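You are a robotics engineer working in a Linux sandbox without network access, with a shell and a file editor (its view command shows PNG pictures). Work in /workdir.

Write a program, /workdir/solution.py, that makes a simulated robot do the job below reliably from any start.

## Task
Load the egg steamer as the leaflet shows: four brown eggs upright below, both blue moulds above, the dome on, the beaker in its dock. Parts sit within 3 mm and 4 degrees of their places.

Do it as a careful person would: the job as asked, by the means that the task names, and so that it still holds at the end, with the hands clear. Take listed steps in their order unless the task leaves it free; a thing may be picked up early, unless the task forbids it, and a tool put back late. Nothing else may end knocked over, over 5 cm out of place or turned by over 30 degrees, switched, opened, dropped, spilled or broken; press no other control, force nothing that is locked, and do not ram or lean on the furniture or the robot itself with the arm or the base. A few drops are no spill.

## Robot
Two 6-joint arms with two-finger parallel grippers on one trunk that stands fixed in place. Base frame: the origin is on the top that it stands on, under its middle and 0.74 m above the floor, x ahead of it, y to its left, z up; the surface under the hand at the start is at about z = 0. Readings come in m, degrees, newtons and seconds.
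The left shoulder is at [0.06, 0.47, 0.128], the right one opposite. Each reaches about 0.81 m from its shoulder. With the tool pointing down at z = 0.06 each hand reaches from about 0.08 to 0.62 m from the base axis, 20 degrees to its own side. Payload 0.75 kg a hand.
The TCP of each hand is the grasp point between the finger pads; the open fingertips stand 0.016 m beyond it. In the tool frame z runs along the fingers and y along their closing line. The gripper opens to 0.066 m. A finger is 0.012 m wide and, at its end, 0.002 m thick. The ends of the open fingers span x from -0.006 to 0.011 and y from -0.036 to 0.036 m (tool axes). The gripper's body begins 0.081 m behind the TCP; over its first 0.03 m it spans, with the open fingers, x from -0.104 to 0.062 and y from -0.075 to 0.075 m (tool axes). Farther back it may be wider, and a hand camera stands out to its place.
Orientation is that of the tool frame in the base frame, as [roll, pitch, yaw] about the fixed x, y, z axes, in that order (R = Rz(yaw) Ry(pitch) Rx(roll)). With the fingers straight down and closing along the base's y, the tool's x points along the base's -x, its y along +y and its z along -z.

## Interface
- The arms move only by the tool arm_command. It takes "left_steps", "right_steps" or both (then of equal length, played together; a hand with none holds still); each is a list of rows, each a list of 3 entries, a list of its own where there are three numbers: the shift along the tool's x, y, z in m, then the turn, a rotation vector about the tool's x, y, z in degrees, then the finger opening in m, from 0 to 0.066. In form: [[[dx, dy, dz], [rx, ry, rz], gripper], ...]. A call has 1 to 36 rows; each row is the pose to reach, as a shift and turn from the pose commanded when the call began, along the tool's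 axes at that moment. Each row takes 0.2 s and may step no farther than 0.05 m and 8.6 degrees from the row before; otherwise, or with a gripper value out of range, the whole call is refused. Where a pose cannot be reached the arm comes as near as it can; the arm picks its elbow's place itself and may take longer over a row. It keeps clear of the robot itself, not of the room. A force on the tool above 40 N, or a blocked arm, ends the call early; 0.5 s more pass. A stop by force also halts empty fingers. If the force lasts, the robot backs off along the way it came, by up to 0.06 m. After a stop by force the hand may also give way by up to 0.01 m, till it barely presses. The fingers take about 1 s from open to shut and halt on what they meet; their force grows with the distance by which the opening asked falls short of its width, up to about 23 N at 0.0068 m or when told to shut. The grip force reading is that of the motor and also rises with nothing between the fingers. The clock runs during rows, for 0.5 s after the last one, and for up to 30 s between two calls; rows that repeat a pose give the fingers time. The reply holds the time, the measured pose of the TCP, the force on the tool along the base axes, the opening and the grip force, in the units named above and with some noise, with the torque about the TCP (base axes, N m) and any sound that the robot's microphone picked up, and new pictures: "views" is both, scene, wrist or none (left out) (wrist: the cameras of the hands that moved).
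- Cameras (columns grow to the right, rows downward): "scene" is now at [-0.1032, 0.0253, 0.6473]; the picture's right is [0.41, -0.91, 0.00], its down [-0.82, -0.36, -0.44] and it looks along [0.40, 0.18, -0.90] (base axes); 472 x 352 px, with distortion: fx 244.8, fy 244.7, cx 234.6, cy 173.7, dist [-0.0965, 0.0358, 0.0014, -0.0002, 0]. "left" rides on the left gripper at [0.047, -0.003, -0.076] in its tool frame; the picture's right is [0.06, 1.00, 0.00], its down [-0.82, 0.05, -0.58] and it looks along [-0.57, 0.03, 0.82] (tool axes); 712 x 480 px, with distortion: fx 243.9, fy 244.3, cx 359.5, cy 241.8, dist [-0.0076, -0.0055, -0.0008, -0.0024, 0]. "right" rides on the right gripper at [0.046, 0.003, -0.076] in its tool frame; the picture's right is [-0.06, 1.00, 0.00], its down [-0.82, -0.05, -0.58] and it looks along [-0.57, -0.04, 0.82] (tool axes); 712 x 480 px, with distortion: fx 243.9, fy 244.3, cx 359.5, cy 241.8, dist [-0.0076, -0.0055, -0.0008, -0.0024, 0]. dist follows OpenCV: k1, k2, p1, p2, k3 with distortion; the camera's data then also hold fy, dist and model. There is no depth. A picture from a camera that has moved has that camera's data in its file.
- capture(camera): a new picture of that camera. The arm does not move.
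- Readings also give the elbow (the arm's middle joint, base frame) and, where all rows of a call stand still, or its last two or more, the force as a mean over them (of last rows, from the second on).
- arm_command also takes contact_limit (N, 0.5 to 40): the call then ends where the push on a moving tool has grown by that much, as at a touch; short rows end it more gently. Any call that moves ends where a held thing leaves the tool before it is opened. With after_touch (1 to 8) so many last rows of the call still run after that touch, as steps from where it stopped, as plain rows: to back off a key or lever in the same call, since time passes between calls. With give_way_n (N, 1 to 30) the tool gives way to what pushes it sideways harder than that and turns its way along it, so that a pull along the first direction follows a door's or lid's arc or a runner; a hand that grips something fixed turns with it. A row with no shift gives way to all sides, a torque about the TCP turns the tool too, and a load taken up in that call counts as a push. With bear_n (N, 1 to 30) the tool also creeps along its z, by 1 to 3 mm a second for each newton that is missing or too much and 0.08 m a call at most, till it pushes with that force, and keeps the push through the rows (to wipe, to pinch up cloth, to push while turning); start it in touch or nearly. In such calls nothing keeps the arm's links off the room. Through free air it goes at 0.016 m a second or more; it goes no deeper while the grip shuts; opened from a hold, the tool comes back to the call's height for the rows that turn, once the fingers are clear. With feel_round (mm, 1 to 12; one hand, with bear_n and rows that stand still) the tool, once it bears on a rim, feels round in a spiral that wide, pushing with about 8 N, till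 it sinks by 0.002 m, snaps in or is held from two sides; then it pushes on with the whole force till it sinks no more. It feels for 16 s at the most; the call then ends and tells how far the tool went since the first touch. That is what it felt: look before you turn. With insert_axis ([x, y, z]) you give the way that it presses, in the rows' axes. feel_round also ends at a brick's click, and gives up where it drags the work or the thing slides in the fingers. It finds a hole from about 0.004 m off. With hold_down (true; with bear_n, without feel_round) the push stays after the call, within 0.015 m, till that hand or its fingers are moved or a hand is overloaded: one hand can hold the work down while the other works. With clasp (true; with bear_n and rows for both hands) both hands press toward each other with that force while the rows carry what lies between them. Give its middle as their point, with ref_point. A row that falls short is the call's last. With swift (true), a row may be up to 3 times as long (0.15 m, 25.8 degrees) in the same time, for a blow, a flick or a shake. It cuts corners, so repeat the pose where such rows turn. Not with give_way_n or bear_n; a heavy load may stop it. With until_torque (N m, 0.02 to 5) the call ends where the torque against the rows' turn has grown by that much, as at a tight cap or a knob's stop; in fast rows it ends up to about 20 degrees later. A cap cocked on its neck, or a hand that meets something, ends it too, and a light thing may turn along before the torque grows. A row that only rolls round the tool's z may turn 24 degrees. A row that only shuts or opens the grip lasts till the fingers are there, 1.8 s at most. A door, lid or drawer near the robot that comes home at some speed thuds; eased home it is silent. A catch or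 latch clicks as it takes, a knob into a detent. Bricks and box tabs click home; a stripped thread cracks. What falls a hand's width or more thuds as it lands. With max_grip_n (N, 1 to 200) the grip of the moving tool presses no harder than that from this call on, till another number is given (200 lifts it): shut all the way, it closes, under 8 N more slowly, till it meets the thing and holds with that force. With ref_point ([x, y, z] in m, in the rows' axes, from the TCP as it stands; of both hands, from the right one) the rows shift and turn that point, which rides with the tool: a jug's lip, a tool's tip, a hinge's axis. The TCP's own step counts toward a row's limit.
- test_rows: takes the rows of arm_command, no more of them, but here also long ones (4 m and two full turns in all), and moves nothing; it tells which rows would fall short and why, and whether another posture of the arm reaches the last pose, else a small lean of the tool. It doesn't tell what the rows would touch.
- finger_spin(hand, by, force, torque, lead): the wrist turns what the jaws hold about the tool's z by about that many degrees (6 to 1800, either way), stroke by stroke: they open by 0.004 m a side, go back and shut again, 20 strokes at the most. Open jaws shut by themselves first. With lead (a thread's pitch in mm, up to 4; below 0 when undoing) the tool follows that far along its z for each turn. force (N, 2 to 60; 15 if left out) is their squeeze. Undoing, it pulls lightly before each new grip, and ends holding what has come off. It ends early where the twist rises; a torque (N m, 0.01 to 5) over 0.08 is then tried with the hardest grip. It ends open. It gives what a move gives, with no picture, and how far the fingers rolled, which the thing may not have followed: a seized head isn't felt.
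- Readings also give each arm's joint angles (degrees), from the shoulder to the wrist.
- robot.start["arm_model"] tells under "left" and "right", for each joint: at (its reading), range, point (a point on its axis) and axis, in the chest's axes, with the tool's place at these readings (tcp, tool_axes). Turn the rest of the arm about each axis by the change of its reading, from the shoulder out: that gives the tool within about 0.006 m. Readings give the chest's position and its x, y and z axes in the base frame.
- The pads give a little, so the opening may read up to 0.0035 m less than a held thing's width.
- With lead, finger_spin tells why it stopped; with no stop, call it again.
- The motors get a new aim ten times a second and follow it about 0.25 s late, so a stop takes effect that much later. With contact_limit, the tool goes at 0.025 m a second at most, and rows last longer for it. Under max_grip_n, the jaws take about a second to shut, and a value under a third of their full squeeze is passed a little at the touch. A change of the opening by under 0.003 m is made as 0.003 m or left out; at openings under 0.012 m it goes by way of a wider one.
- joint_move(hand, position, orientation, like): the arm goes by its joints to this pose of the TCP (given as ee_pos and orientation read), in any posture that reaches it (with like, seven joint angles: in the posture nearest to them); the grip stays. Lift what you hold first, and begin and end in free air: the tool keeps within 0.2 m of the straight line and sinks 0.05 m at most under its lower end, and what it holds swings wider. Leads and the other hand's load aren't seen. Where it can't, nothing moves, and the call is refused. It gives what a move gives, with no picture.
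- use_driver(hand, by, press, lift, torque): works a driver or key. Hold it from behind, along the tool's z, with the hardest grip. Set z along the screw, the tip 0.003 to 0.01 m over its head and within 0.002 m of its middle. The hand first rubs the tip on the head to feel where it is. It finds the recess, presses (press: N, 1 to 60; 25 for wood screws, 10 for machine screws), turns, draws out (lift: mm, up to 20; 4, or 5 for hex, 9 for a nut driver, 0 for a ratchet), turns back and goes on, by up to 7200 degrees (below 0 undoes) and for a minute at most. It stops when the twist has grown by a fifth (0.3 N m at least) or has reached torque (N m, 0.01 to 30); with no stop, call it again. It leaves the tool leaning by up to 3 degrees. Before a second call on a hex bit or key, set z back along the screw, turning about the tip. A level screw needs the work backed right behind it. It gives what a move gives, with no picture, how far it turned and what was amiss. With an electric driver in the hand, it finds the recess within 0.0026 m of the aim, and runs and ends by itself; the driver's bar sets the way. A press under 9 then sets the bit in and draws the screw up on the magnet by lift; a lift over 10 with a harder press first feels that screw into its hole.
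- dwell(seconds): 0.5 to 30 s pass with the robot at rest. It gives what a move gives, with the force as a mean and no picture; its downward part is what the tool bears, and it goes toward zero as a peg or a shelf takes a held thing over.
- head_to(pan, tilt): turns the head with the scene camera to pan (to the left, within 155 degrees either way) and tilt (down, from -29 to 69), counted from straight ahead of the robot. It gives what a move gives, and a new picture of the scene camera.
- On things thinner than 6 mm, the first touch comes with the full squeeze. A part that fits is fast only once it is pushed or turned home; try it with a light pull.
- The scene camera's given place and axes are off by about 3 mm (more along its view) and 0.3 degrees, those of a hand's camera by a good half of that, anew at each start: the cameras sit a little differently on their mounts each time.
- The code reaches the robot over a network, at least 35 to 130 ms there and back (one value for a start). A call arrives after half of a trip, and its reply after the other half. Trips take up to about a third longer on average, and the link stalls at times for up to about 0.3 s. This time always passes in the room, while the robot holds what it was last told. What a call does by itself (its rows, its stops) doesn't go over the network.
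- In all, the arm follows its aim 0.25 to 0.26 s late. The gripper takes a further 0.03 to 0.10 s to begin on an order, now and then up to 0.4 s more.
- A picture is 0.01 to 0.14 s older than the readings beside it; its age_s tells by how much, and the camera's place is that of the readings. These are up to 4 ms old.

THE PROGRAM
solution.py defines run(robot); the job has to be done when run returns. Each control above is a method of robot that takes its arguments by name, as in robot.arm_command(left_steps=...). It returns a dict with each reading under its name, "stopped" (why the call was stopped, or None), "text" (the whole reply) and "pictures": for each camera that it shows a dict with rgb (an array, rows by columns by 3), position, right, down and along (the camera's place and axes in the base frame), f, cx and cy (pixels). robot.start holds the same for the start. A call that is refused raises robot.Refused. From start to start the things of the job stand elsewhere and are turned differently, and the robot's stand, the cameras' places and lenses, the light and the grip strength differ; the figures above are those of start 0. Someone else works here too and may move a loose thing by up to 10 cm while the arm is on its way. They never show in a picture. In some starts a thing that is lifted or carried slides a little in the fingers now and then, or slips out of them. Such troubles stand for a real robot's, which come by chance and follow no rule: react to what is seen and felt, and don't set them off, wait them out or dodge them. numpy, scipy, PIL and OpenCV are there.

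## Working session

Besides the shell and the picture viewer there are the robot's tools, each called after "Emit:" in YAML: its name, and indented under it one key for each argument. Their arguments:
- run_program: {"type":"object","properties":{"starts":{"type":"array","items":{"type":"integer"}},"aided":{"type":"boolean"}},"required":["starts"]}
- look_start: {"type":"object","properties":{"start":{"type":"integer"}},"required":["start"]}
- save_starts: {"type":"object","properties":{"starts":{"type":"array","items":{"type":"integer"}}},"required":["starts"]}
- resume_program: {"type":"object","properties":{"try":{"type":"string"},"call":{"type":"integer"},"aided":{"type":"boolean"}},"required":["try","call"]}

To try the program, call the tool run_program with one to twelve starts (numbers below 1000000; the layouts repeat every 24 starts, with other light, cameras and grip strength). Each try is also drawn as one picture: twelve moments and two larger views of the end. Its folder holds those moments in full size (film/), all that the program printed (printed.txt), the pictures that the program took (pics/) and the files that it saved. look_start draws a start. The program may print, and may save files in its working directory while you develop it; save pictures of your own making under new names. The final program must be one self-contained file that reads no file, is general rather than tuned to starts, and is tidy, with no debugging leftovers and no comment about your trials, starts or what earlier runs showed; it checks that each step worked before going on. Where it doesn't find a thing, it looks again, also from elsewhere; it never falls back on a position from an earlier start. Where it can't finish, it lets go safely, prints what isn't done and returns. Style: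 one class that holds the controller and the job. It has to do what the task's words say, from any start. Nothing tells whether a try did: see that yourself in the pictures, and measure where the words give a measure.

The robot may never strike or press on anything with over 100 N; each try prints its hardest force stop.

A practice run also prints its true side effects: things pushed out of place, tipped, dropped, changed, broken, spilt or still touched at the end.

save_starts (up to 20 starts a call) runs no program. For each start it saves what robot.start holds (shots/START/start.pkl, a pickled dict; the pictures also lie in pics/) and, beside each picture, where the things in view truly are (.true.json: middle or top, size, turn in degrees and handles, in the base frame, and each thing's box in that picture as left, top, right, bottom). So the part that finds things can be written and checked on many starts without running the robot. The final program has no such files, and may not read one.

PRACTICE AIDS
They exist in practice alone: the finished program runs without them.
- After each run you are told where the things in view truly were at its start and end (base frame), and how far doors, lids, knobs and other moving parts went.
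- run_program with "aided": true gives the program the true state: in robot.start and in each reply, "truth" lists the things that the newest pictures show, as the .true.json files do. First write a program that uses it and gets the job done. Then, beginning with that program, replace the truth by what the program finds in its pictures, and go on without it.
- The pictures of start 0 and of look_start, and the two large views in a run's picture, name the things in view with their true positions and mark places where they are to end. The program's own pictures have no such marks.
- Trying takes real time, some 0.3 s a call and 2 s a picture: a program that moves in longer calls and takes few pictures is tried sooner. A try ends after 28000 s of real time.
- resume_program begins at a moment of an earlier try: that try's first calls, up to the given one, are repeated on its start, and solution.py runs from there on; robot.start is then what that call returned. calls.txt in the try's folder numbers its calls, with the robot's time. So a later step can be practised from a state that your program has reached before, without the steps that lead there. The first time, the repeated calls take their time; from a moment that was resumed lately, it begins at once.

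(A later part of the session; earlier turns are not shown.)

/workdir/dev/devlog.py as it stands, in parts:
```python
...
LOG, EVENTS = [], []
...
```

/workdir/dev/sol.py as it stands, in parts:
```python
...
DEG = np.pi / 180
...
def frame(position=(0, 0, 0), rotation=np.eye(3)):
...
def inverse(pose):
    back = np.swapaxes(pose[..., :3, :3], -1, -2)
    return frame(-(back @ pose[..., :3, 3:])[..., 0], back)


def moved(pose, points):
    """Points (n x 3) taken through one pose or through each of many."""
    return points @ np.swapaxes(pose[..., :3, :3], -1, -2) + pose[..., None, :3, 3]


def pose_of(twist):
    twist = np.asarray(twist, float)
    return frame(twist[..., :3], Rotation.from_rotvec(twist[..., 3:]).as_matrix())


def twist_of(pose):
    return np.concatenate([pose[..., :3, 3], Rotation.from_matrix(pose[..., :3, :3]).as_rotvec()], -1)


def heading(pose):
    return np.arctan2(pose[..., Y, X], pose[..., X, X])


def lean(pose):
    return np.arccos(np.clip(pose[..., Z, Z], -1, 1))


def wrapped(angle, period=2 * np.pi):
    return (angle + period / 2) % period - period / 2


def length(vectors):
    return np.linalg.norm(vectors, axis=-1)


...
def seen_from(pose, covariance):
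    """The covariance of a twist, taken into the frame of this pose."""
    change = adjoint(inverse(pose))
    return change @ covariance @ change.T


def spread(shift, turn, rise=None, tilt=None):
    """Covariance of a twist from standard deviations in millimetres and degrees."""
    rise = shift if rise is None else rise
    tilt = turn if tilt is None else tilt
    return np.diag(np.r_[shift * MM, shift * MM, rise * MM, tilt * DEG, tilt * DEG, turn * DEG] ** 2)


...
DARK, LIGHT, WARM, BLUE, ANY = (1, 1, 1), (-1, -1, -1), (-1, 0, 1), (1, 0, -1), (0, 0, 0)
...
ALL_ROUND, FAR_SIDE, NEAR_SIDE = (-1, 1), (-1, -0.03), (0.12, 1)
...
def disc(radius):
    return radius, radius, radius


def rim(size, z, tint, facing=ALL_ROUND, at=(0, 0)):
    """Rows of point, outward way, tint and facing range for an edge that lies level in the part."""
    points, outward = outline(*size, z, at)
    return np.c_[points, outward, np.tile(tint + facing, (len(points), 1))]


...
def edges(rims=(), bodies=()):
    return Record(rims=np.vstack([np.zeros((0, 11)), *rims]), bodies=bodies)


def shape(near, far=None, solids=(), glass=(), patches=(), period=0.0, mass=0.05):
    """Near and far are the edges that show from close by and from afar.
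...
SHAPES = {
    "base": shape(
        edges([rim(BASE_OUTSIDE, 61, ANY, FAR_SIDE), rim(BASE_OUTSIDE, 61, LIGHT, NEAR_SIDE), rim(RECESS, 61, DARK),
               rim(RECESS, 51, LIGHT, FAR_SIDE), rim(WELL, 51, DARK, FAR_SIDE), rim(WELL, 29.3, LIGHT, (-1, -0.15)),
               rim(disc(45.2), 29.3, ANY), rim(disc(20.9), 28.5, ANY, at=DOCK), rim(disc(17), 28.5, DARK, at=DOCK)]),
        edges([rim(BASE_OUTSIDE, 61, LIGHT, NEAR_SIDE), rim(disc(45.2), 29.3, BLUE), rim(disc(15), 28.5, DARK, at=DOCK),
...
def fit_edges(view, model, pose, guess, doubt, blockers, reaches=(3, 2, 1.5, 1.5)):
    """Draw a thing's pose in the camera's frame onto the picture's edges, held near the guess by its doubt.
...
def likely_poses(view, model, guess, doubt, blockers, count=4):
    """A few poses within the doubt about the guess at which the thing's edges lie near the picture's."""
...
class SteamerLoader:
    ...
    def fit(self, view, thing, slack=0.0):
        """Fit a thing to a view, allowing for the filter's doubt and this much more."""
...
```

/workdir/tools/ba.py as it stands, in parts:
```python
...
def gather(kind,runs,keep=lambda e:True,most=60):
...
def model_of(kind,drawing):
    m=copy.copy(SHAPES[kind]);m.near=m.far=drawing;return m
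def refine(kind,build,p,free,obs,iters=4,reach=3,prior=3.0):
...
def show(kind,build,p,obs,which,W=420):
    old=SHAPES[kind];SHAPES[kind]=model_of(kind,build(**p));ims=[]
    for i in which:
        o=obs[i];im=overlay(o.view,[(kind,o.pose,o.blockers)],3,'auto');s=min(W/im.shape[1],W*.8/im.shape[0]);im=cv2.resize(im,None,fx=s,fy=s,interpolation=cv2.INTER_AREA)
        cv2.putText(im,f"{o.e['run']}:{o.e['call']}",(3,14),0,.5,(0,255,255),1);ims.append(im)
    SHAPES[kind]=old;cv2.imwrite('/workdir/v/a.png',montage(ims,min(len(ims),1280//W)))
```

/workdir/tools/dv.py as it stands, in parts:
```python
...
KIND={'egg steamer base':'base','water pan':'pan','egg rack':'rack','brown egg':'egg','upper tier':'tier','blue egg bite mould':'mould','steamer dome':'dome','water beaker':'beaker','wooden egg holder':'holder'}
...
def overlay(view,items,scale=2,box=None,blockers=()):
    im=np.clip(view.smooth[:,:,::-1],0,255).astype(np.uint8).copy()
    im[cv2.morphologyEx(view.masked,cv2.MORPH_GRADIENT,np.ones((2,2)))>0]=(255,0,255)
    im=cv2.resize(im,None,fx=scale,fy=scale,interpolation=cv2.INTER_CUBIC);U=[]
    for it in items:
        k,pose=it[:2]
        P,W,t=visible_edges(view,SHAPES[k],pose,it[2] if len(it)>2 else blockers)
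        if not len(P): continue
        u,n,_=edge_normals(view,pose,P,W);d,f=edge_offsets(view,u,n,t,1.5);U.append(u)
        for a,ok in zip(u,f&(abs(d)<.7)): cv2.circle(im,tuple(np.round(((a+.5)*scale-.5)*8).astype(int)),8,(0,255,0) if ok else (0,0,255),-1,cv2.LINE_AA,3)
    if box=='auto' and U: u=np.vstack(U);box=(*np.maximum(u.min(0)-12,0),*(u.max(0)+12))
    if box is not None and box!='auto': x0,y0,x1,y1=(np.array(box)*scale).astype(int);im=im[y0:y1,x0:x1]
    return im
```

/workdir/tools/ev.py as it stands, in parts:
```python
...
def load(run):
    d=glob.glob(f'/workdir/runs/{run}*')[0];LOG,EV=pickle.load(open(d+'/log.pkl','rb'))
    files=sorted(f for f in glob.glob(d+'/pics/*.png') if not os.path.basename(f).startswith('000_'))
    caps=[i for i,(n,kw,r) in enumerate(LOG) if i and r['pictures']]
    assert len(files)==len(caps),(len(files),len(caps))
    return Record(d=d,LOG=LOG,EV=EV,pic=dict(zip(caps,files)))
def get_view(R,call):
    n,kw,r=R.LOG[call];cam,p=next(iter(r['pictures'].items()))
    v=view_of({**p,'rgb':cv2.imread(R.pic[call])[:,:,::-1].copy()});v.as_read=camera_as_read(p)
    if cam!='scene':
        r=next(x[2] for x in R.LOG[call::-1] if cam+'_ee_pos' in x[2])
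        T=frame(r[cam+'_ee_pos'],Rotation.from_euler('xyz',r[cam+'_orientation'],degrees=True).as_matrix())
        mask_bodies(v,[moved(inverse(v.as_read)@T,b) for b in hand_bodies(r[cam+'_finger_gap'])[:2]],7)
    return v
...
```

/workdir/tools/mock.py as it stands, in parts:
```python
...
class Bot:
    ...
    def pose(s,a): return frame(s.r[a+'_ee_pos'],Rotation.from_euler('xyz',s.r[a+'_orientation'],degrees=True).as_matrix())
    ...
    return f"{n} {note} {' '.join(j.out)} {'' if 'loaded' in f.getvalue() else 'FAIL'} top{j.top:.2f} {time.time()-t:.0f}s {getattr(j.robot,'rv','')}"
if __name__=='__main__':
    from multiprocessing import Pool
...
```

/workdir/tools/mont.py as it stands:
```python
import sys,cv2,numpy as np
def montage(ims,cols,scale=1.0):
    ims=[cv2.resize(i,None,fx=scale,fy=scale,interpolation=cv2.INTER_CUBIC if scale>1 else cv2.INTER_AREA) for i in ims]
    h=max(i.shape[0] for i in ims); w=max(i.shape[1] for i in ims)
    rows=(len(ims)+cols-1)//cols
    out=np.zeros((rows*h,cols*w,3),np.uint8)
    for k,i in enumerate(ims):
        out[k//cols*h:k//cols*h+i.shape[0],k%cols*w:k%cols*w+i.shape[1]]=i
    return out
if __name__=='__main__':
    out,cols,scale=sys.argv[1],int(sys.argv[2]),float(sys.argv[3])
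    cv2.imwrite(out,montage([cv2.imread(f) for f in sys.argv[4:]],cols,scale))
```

View /workdir/v/a.png

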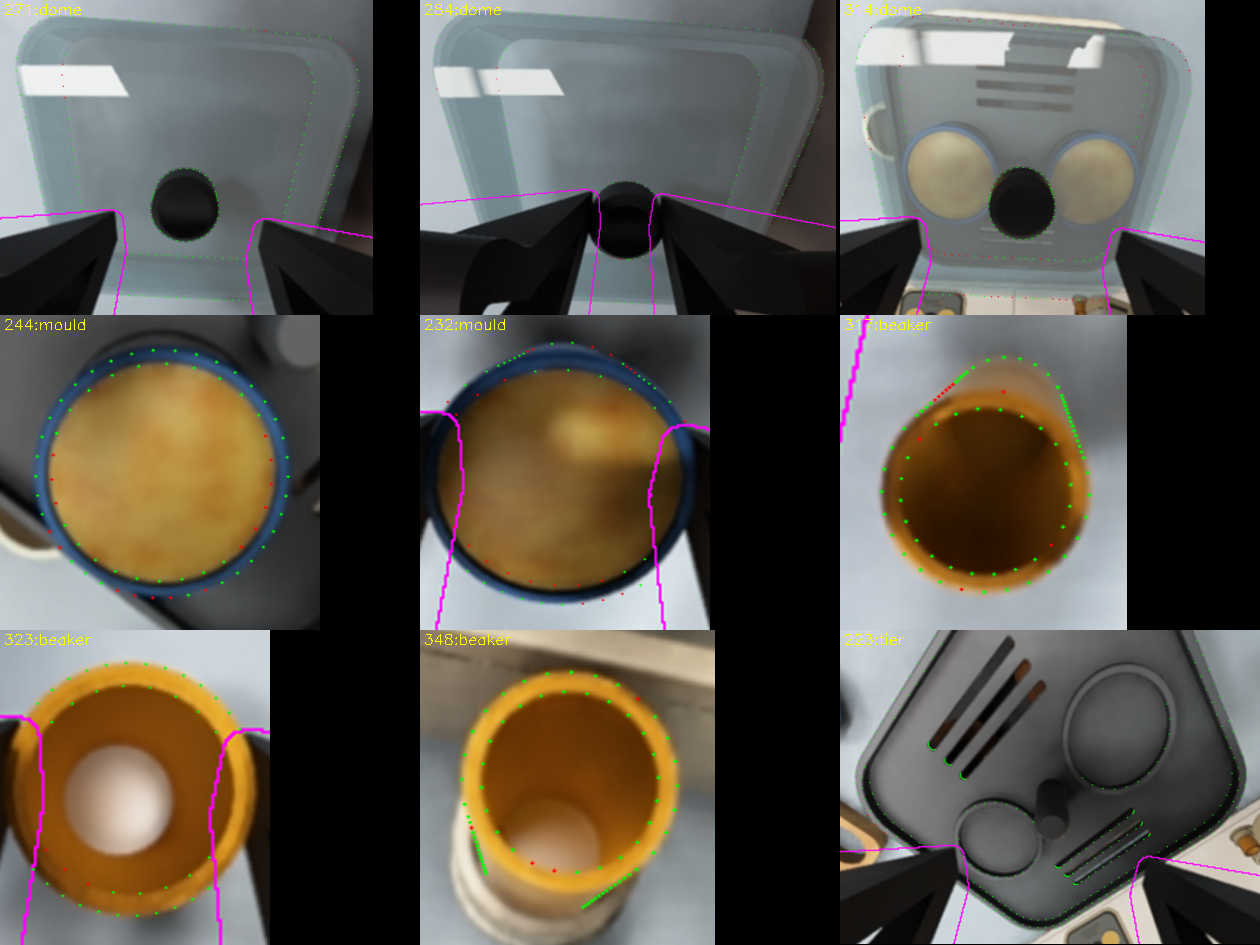

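```bash
cd /workdir/tools; cat > b_pan.py <<'E'
from ba import *
def build(a,b,r,wf,wn,zn,zi):
    o=(a,b,r);i=lambda w:(a-w,b-w,r-w)
    return edges([rim(o,19,ANY,(-1,0)),rim(o,19+zn,ANY,(0,1)),rim(i(wf),19+zi,ANY,(-1,0)),rim(i(wn),19,ANY,(0,1))])
obs=gather('pan',['016','017','018'],most=50)
p=refine('pan',build,dict(a=62.5,b=56.5,r=17,wf=2.7,wn=2.7,zn=0,zi=0),['b','r','wf','wn','zn','zi'],obs)
for o in obs:
    P=o.e['camera']@o.pose;t=o.e['true'];c=moved(P,np.array([(0,0,.0095)]))[0]
    print(o.e['run'],o.e['call'],'*'*o.e['held'],'m%.2f'%o.fit.match,((c-t['centre'])*1e3).round(1),round(lean(P)/DEG,1),t['tilt'],end=' || ' if obs.index(o)%2==0 else '\n') if 0 else None
for i,o in enumerate(obs[::2]):
    P=o.e['camera']@o.pose;t=o.e['true'];c=moved(P,np.array([(0,0,.0095)]))[0]
    print(o.e['run'],o.e['call'],'*'*o.e['held'],'m%.2f'%o.fit.match,((c-t['centre'])*1e3).round(1),round(lean(P)/DEG,1),t['tilt'])
show('pan',build,p,obs,[i for i,o in enumerate(obs) if (o.e['run'],o.e['call']) in (('018',14),('018',22),('018',95),('018',27))],620)
E
python b_pan.py
```

```text
0 38 match 0.753 mad 0.195
1 38 match 0.708 mad 0.231
2 38 match 0.718 mad 0.214
3 38 match 0.728 mad 0.194
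b=56.14±0.06, r=16.45±0.04, wf=2.60±0.01, wn=2.52±0.02, zn=1.34±1.26, zi=-0.17±0.02
016 12  m0.82 [-2.3  2.4 -0.9] 1.9 0
016 18 * m0.62 [-2.2  1.  -7. ] 5.5 0
016 22 * m0.64 [-1.4  1.8 -6.5] 4.3 1
016 34  m0.59 [ 1.6  6.4 -6.4] 8.8 8
017 14  m0.60 [-2.   3.3 -0.3] 0.6 0
017 20 * m0.86 [0.8 4.9 0.9] 1.2 2
017 28 * m0.87 [-0.3  3.9  0.7] 1.8 2
018 12  m0.81 [-3.7  2.3 -0.3] 3.0 0
018 18 * m0.65 [-3.   1.1 -6.2] 4.6 0
018 22 * m0.52 [-2.8  1.8 -8.4] 7.1 1
018 29 * m0.71 [-2.4  1.9 -4.2] 2.2 1
018 36 * m0.74 [-1.2  1.7 -0.9] 1.2 1
018 43 * m0.78 [-1.6  2.5 -1. ] 1.4 1
018 49 * m0.80 [-1.9  2.3 -0.6] 1.8 1
018 56 * m0.70 [-1.4  1.9 -0.2] 1.9 1
018 65 * m0.56 [ -2.2   2.1 -10.5] 8.7 1
018 78  m0.62 [-0.8  4.3 -0. ] 0.1 0
018 84 * m0.84 [2.  3.  0.2] 0.8 2
018 91 * m0.84 [0.2 3.6 0.7] 1.3 2
```

View /workdir/v/a.png

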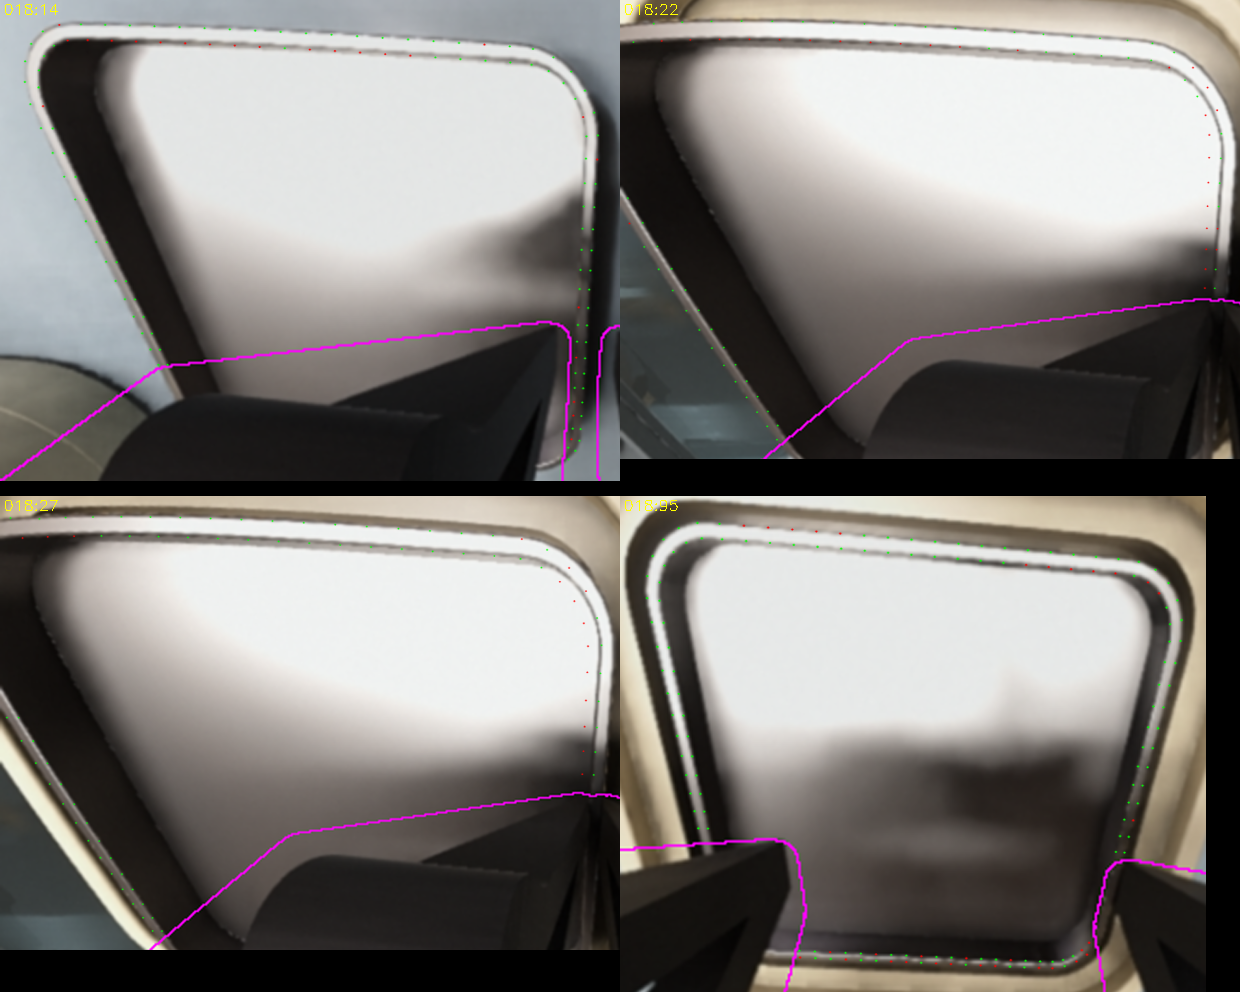

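```bash
cd /workdir/tools; cat > t_lock.py <<'E'
from ba import *
from multiprocessing import Pool
def job(kind):
    obs=gather(kind,sys.argv[1:],most=24);out=[];m=SHAPES[kind];rs=np.random.default_rng(1)
    for o in obs:
        mid=frame((0,0,m.height/2));D=seen_from(inverse(mid),spread(2,1.5))
        f0=fit_edges(o.view,m,o.pose,o.pose,D,o.blockers)
        if not f0: continue
        L=np.linalg.cholesky(D);fs=[fit_edges(o.view,m,s,o.pose,D,o.blockers) for s in likely_poses(o.view,m,o.pose,D,o.blockers,10)+[o.pose@pose_of(L@rs.standard_normal(6)) for _ in range(10)]]
        g=max([f for f in fs if f]+[f0],key=lambda f:f.match-.003*f.strain)
        d=twist_of(inverse(f0.pose@mid)@g.pose@mid)
        out.append(f"{o.e['call']}{'*'*o.e['held']}:{f0.match:.2f}"+(f">{g.match:.2f}({length(d[:3])*1e3:.1f}mm)" if g.match>f0.match+.04 else ''))
    return kind+' '+' '.join(out)
with Pool(2) as p:
    for s in p.imap(job,['base','pan','rack','tier','dome','mould','beaker','holder']): print(s)
E
time OMP_NUM_THREADS=1 python t_lock.py 018
```

```text
base 6:0.68 10:0.73 22:0.73 29:0.70 36:0.54>0.66(0.7mm) 43:0.69 54:0.49 60:0.63>0.68(1.3mm) 84:0.79 91:0.60 106:0.66 113:0.83 131:0.67 139:0.73 152:0.78 160:0.83 173:0.66 181:0.81 198:0.67 247:0.94 254:0.73 262:0.68>0.80(6.0mm) 333:0.69 348:0.83
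pan 12:0.76 14:0.79 18*:0.82 20*:0.76 22*:0.80 27*:0.79 29*:0.77 34*:0.78 36*:0.84 41*:0.77 43*:0.83 47*:0.78 49*:0.82 54*:0.85 56*:0.84 60*:0.71 65*:0.80 76:0.76 78:0.69>0.75(0.6mm) 82*:0.75 84*:0.78 86*:0.84 91*:0.80 95:0.68
rack 98:0.88 100:0.87 104*:0.68 106*:0.70 108*:0.75 113*:0.66 117:0.58 129:0.67 131:0.83 135:0.89 139:0.78 150:0.68 152:0.67 156:0.70 160:0.71 171:0.72 173:0.81 177:0.90 181:0.87 192:0.64 194:0.91 198:0.86>0.95(1.1mm) 202:0.89>0.94(4.2mm)
tier 205:0.88 207:0.87 211*:0.76 213*:0.71 215*:0.75 219*:0.79 223:0.86 234:0.84 236:0.82 240:0.75 244:0.86 256:0.87 258:0.84 262:0.88 266:0.90
dome 269:0.86 271:0.88 278:0.84 280:0.84 284*:0.81 289:0.85 291:0.88 295*:0.81 297*:0.76 299*:0.68 303*:0.80 305*:0.77 310*:0.67 314:0.63
mould 226:0.69 228:0.69 232*:0.54>0.58(1.1mm) 234*:0.56 236*:0.57>0.64(2.1mm) 240*:0.68 244:0.67>0.72(1.4mm) 247:0.62 249:0.64 254*:0.48 256*:0.52>0.56(0.2mm) 258*:0.50 262*:0.52>0.61(2.8mm) 266:0.70
beaker 317:0.79 319:0.85 323*:0.84 325*:0.87 327*:0.88 333*:0.88 335*:0.83 344*:0.84 348:0.89
holder 
real	0m25.236s
user	0m47.475s
sys	0m1.187s
```

```bash
cd /workdir/tools; cat > rel.py <<'E'
"""rel.py RUN from to: est-true per fit event"""
from ev import *
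R=load(sys.argv[1]);a,b=int(sys.argv[2]),int(sys.argv[3]);last=None
for e in R.EV:
    if e['ev']=='fit' and a<=e['call']<=b and e['arm']:
        k=e['kind'];ts=[t for t in R.LOG[e['call']][2]['truth'] if KIND.get(t['name'])==k];loc=np.array([(.023*(k=='base'),0,SHAPES[k].height/2)])
        if not ts: continue
        c=moved(e['place'],loc)[0];t=min(ts,key=lambda t:length(t['centre']-c));f=moved(e['camera']@e['fit'].pose,loc)[0]
        print(('\n%d'%e['call'])*(e['call']!=last),k+'*'*e['held'],'n%d m%.2f'%(e['fit'].count,e['fit'].match),'prior',((c-t['centre'])*1e3).round(1),'fit',((f-t['centre'])*1e3).round(1),'%.1f'%((wrapped(heading(e['place'])-t['yaw']*DEG,np.pi))/DEG),end=' | ');last=e['call']
E
python rel.py 018 6 36 | sed 's/  */ /g'; python rel.py 018 76 95| sed 's/  */ /g';  W=620 python ev.py 018 22 27 86 91
```

```text
6 base n364 m0.69 prior [ 5.4 1. -0.5] fit [-1.3 -3.8 -2.6] -0.6 | 
8 base n425 m0.77 prior [ 3. 1.6 -0.5] fit [ 1.7 2.6 -1.6] -0.2 | 
10 base n436 m0.73 prior [ 1.5 2.9 -0.5] fit [ 0. 3.9 -1. ] 0.4 | 
12 base n28 m0.75 prior [ 0.2 3.9 -0.5] fit [ 1.1 6.4 -1.2] 1.1 | pan n152 m0.76 prior [ 4.8 1.2 -0.5] fit [-3.5 3.4 -0.8] 0.1 | 
14 pan n122 m0.78 prior [-2.4 3.2 -0.5] fit [-2.4 3.3 -0.9] 0.5 | 
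18 pan* n97 m0.81 prior [-2.4 3.3 -0.3] fit [-2.4 1.3 -2.5] 0.8 | 
20 base n218 m0.77 prior [-0.6 4. -0.5] fit [-1. 3.7 -0.3] 0.6 | pan* n98 m0.77 prior [0.1 2.7 0.5] fit [ 0.7 2.5 -0.3] 0.7 | 
22 base n51 m0.70 prior [-0.6 4. -0.5] fit [ 0.2 4.1 -0.3] 0.6 | pan* n98 m0.81 prior [-2.1 2.4 -1.4] fit [-2.2 2.2 -2. ] 0.5 | 
27 base n74 m0.49 prior [-0.7 4. -0.5] fit [-0.6 3.7 -0.2] 0.6 | pan* n97 m0.80 prior [-1.8 1.9 -2.4] fit [-1.5 1.7 -2.2] 0.5 | 
29 base n56 m0.52 prior [-0.6 3.9 -0.5] fit [-0.7 3.9 -0.7] 0.7 | pan* n97 m0.78 prior [-1.6 2. -1.8] fit [-1.9 1.9 -2.2] 0.7 | 
34 base n74 m0.50 prior [-0.6 3.9 -0.5] fit [-0.7 3.8 -0.3] 0.7 | pan* n98 m0.78 prior [-1.9 1.4 -2.4] fit [-1.3 1.4 -2.6] 0.6 | 
36 base n55 m0.56 prior [-0.6 3.9 -0.5] fit [-0.3 3.9 -0.8] 0.7 | pan* n98 m0.83 prior [-1.1 1.7 -2.3] fit [-1. 1.6 -2.4] 0.7 | 
76 base n51 m0.65 prior [ 1.4 3.3 -0.5] fit [ 0.6 3.9 -0.5] 0.5 | pan n144 m0.75 prior [-0.3 2.4 -0.5] fit [-0.1 4. 0.1] 0.4 | 
78 pan n124 m0.68 prior [-0.2 3.6 -0.5] fit [-0.6 4.2 -0.2] 0.3 | 
82 base n22 m0.68 prior [ 0.7 3.3 -0.5] fit [0.1 3.1 0.2] 0.6 | pan* n103 m0.74 prior [-0.1 3.4 1.1] fit [-0.4 3.7 -0.6] 0.5 | 
84 base n216 m0.78 prior [ 0.7 3.2 -0.5] fit [ 0.7 2.7 -0.7] 0.6 | pan* n105 m0.76 prior [2.2 3.3 0.4] fit [ 2.2 3.1 -0.7] 0.7 | 
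86 base n48 m0.68 prior [ 0.7 3.2 -0.5] fit [ 1.4 3.3 -1. ] 0.6 | pan* n106 m0.82 prior [ 0.5 3.6 -0.7] fit [ 0.6 3.4 -1.5] 0.6 | 
91 base n79 m0.63 prior [ 0.7 3.2 -0.5] fit [ 0.5 2.8 -0.4] 0.6 | pan* n104 m0.79 prior [ 0.3 3.7 -0.3] fit [ 0.4 3.6 -0.7] 0.5 | 
95 base n335 m0.68 prior [ 0.7 3.1 -0.5] fit [ 0.2 2.8 -0.5] 0.6 | pan n203 m0.68 prior [ 0.4 2.7 -1.8] fit [0.1 3.7 0.4] 0.6 | 
```

View /workdir/v/a.png

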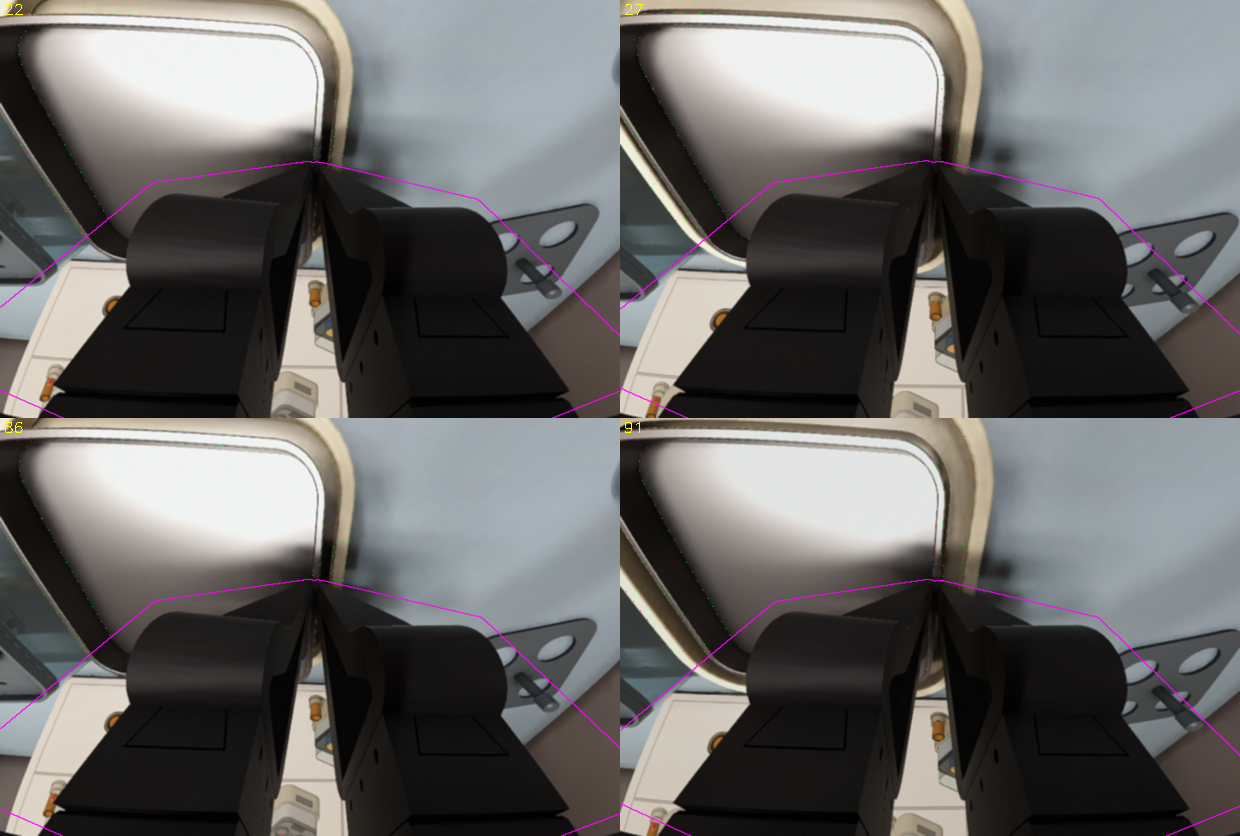

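```bash
cd /workdir/tools; cat > zf.py <<'E'
"""zf.py RUN scale call:kind:x0,y0,x1,y1 ... logged fit, zoomed"""
from ev import *
R=load(sys.argv[1]);sc=int(sys.argv[2]);ims=[]
for a in sys.argv[3:]:
    c,k,b=a.split(':');c=int(c);v=get_view(R,c)
    items=[(e['kind'],e['fit'].pose,[(inverse(P)@e['place'],SHAPES[q].blocks) for q,P in e['others']]) for e in R.EV if e['ev']=='fit' and e['call']==c and k in('',e['kind'])]
    im=overlay(v,items,sc,tuple(map(int,b.split(','))));cv2.putText(im,a,(3,14),0,.5,(0,255,255),1);ims.append(im)
cv2.imwrite('/workdir/v/a.png',montage(ims,max(1,min(len(ims),1300//max(i.shape[1] for i in ims)))))
E
sed -i 's/cv2.circle(im,tuple(np.round(((a+.5)\*scale-.5)\*8).astype(int)),8,/cv2.circle(im,tuple(np.round(((a+.5)*scale-.5)*8).astype(int)),8+4*(scale>3),/' dv.py
python zf.py 018 4 22:pan:250,10,405,190 86:pan:250,10,405,190 22:pan:0,10,155,290 86:pan:0,10,155,290
```

```text
(no output)
```

View /workdir/v/a.png

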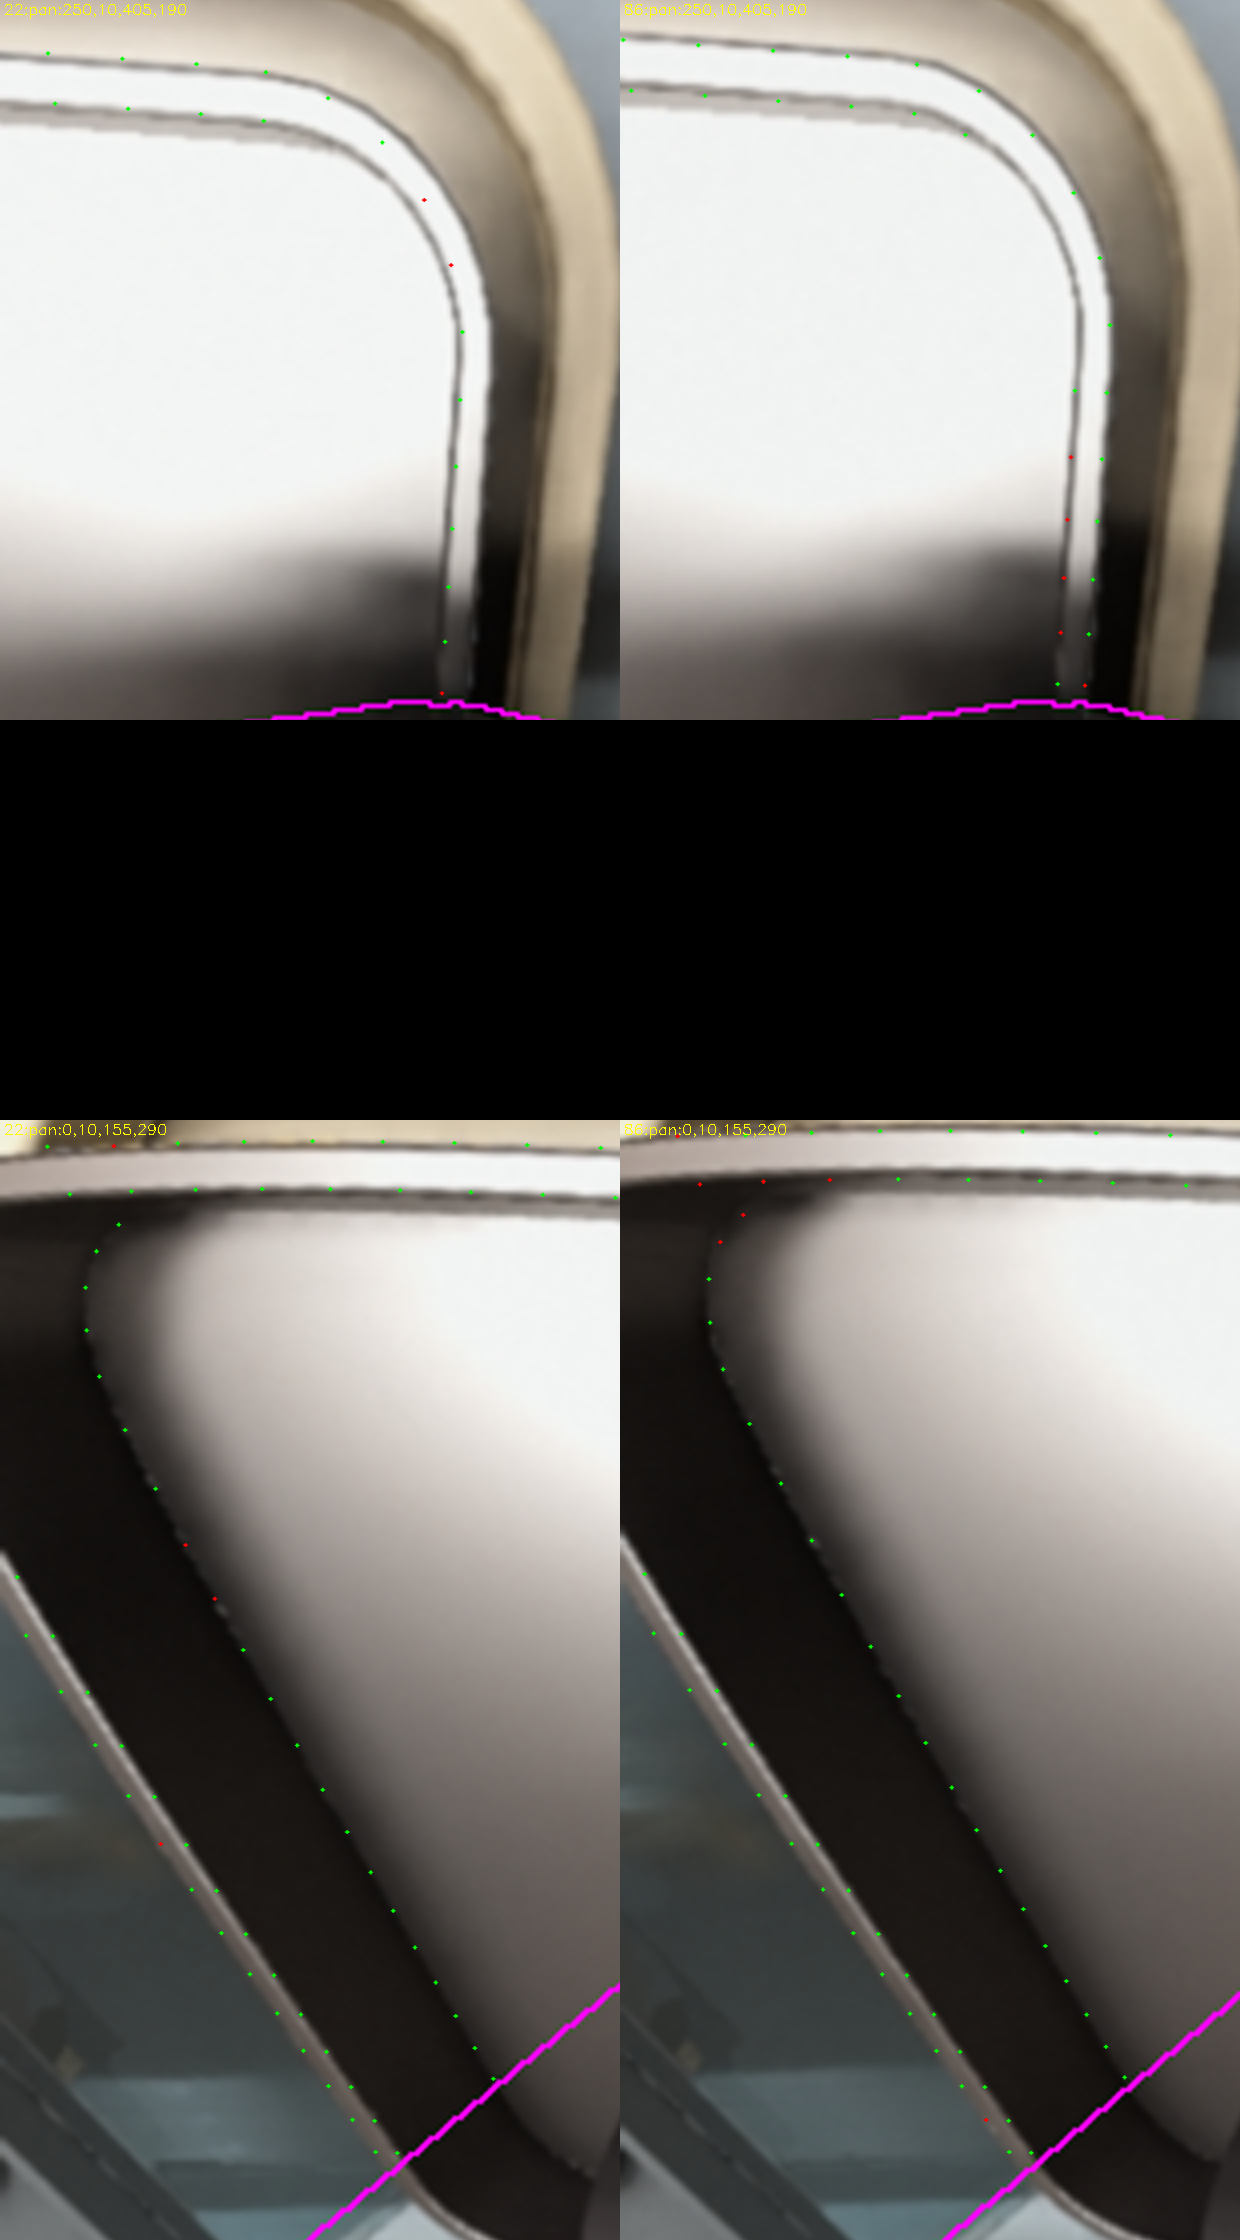

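```bash
cd /workdir/tools; cat >> ba.py <<'E'
def relock(kind,build,p,obs,doubt=None):
    m=model_of(kind,build(**p));mid=frame((0,0,m.height/2));D=seen_from(inverse(mid),spread(2,1.5)) if doubt is None else doubt;L=np.linalg.cholesky(D);rs=np.random.default_rng(0)
    for o in obs:
        fs=[fit_edges(o.view,m,s,o.pose,D,o.blockers) for s in [o.pose]+likely_poses(o.view,m,o.pose,D,o.blockers,8)+[o.pose@pose_of(L@rs.standard_normal(6)) for _ in range(6)]]
        fs=[f for f in fs if f]
        if fs: o.pose=o.guess=max(fs,key=lambda f:f.match-.003*f.strain).pose
        o.doubt=D
def report(kind,obs,step=1):
    out=[]
    for o in obs[::step]:
        t=o.e['true']
        if t and hasattr(o,'fit'):
            P=o.e['camera']@o.pose;c=moved(P,np.array([(.023*(kind=='base'),0,SHAPES[kind].height/2)]))[0]
            out.append(f"{o.e['run'][1:]}:{o.e['call']}{'*'*o.e['held']} {o.fit.match:.2f} {' '.join('%.1f'%x for x in (c-t['centre'])*1e3)} t{lean(P)/DEG:.0f}/{t['tilt']}")
    print(' | '.join(out))
E
cat > b_pan.py <<'E'
from ba import *
def build(a,b,r,w,zi,wb,zf,wf):
    o=(a,b,r);i=lambda w:(a-w,b-w,r-w)
    return edges([rim(o,19,ANY),rim(i(w),19+zi,ANY),rim(i(wf),zf,ANY,(-1,-.2)),rim(i(wb),0,ANY,(.15,1))])
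obs=gather('pan',['016','017','018'],most=50)
p=dict(a=62.5,b=56.5,r=17,w=2.7,zi=0,wb=0,zf=4,wf=2.7)
relock('pan',build,p,obs)
p=refine('pan',build,p,['b','r','w','zi','wb','zf','wf'],obs,reach=2)
relock('pan',build,p,obs)
p=refine('pan',build,p,['b','r','w','zi','wb','zf','wf'],obs,reach=2)
report('pan',obs)
E
python b_pan.py
```

```text
0 38 match 0.782 mad 0.185
1 38 match 0.791 mad 0.175
2 38 match 0.792 mad 0.170
3 38 match 0.792 mad 0.170
b=56.46±0.04, r=16.77±0.03, w=2.62±0.01, zi=-0.15±0.01, wb=0.00±3.00, zf=4.06±0.04, wf=2.63±0.03
0 38 match 0.796 mad 0.173
1 38 match 0.796 mad 0.168
2 38 match 0.797 mad 0.169
3 38 match 0.797 mad 0.168
b=56.43±0.04, r=16.68±0.03, w=2.59±0.01, zi=-0.18±0.01, wb=0.00±3.00, zf=4.13±0.04, wf=2.65±0.03
16:12 0.79 -2.0 3.0 -1.2 t0/0 | 16:14 0.77 0.1 3.4 -0.3 t0/0 | 16:18* 0.83 -1.5 3.7 -1.1 t1/0 | 16:20* 0.81 1.6 4.2 0.6 t0/1 | 16:22* 0.82 -0.1 3.9 -0.9 t0/1 | 16:30* 0.79 0.5 4.0 -0.8 t0/1 | 16:34 0.74 -0.1 3.8 0.1 t8/8 | 17:12 0.77 -3.3 3.0 -0.7 t1/0 | 17:14 0.77 -2.1 3.3 -0.2 t0/0 | 17:18* 0.82 -2.6 3.5 -1.0 t1/0 | 17:20* 0.81 1.1 5.0 0.5 t1/2 | 17:22* 0.82 -1.4 3.1 0.4 t1/2 | 17:28* 0.82 -0.1 3.9 -0.2 t1/2 | 17:32 0.70 -0.6 4.0 0.4 t0/0 | 18:12 0.77 -3.5 3.3 -0.7 t0/0 | 18:14 0.78 -2.4 3.3 -0.7 t0/0 | 18:18* 0.82 -2.3 3.8 -0.9 t1/0 | 18:20* 0.81 0.9 4.4 1.0 t0/1 | 18:22* 0.82 -2.0 4.6 -0.6 t1/1 | 18:27* 0.82 -1.3 3.8 -0.5 t0/1 | 18:29* 0.82 -1.7 4.4 -0.4 t0/1 | 18:34* 0.84 -1.1 3.4 -0.9 t0/1 | 18:36* 0.84 -0.8 3.7 -0.9 t0/1 | 18:41* 0.80 -0.4 3.5 0.2 t6/6 | 18:43* 0.83 -1.2 4.7 -0.8 t0/1 | 18:47* 0.83 -1.2 4.2 -0.2 t1/0 | 18:49* 0.83 -2.1 4.7 -0.9 t1/1 | 18:54* 0.88 -2.0 4.5 -0.0 t7/7 | 18:56* 0.85 -1.6 3.8 -0.5 t0/1 | 18:60* 0.63 -0.6 3.9 0.7 t1/0 | 18:65* 0.81 -1.6 4.9 -0.7 t0/1 | 18:76 0.75 -0.1 3.8 0.1 t1/0 | 18:78 0.73 -1.3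 4.3 0.0 t0/0 | 18:82* 0.78 -0.9 3.9 -0.5 t1/0 | 18:84* 0.83 1.8 3.5 0.2 t0/2 | 18:86* 0.83 0.6 3.4 -0.7 t0/2 | 18:91* 0.82 0.4 3.6 0.2 t1/2 | 18:95 0.70 0.2 3.7 0.4 t0/0
```

```bash
cd /workdir/tools; cat > b_base.py <<'E'
from ba import *
def build(b,r,dn,wr,wrn,zl,wl,ww,wwn,rw,zw,zf,wf,rp,zp,xd,ro,ri,zd,rb,zb):
    o=lambda w,dr=0:(79-w,b-w,r-w+dr);D=(xd,0)
    return edges([rim(o(0),61,ANY,FAR_SIDE),rim(o(dn),61,LIGHT,NEAR_SIDE),rim(o(wr),61,DARK,(-1,0)),rim(o(wrn),61,DARK,(0,1)),
       rim(o(wl),zl,LIGHT,FAR_SIDE),rim(o(ww,rw),zw,DARK,(-1,0)),rim(o(wwn,rw),zw,ANY,(0,1)),rim(o(wf,rw),zf,LIGHT,(-1,-.15)),
       rim(disc(rp),zp,ANY),rim(disc(ro),zd,ANY,at=D),rim(disc(ri),zd,DARK,at=D),rim(disc(rb),zb,ANY,(-1,-.1),at=D)])
if __name__=='__main__':
    obs=gather('base',['016','017','018'],lambda e:e['fit'].count>100,most=45)
    p=dict(b=73,r=33,dn=0,wr=6,wrn=6,zl=50.5,wl=6,ww=14.4,wwn=14.4,rw=0,zw=50.5,zf=29,wf=14.4,rp=45.2,zp=29.3,xd=103.6,ro=20.9,ri=17,zd=28.5,rb=17,zb=8)
    for o in obs: o.doubt=spread(2,1)
    p=refine('base',build,p,list(p),obs,reach=3,iters=5)
    report('base',obs,2)
    show('base',build,p,obs,[0,1],640)
E
python b_base.py
```

```text
0 34 match 0.726 mad 0.263
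1 34 match 0.821 mad 0.157
2 34 match 0.827 mad 0.146
3 34 match 0.828 mad 0.132
4 34 match 0.827 mad 0.131
b=72.94±0.02, r=33.15±0.04, dn=-0.35±0.08, wr=6.27±0.01, wrn=6.03±0.06, zl=51.72±0.05, wl=6.46±0.02, ww=14.35±0.03, wwn=14.25±0.06, rw=-0.10±0.07, zw=50.75±0.06, zf=28.43±0.12, wf=14.23±0.05, rp=45.21±0.03, zp=28.69±0.11, xd=103.67±0.09, ro=20.83±0.03, ri=16.92±0.03, zd=28.12±0.14, rb=16.42±0.18, zb=9.51±0.34
16:6 0.77 -1.3 -3.7 -2.3 t1/0 | 16:10 0.83 0.5 3.7 -1.0 t0/0 | 16:34 0.78 0.1 3.7 -0.6 t0/0 | 17:8 0.83 2.0 2.3 -0.9 t0/0 | 17:20 0.85 -0.7 3.6 -0.4 t0/0 | 17:43 0.76 -0.2 1.1 -1.1 t0/0 | 17:54 0.86 -0.6 2.1 -0.4 t0/0 | 17:104 0.90 -1.0 2.1 -0.3 t0/0 | 17:193 0.79 0.9 2.4 -0.9 t0/0 | 18:6 0.76 -1.3 -3.8 -2.4 t1/0 | 18:10 0.82 -0.0 3.9 -0.7 t0/0 | 18:84 0.84 0.6 2.7 -0.4 t0/0 | 18:106 0.74 0.3 1.6 -1.0 t0/0 | 18:117 0.90 -0.1 2.5 -0.5 t0/0 | 18:150 0.91 -0.0 2.4 -0.2 t0/0 | 18:173 0.85 0.0 2.5 -0.6 t0/0 | 18:181 0.82 0.0 2.0 -0.5 t0/0
```

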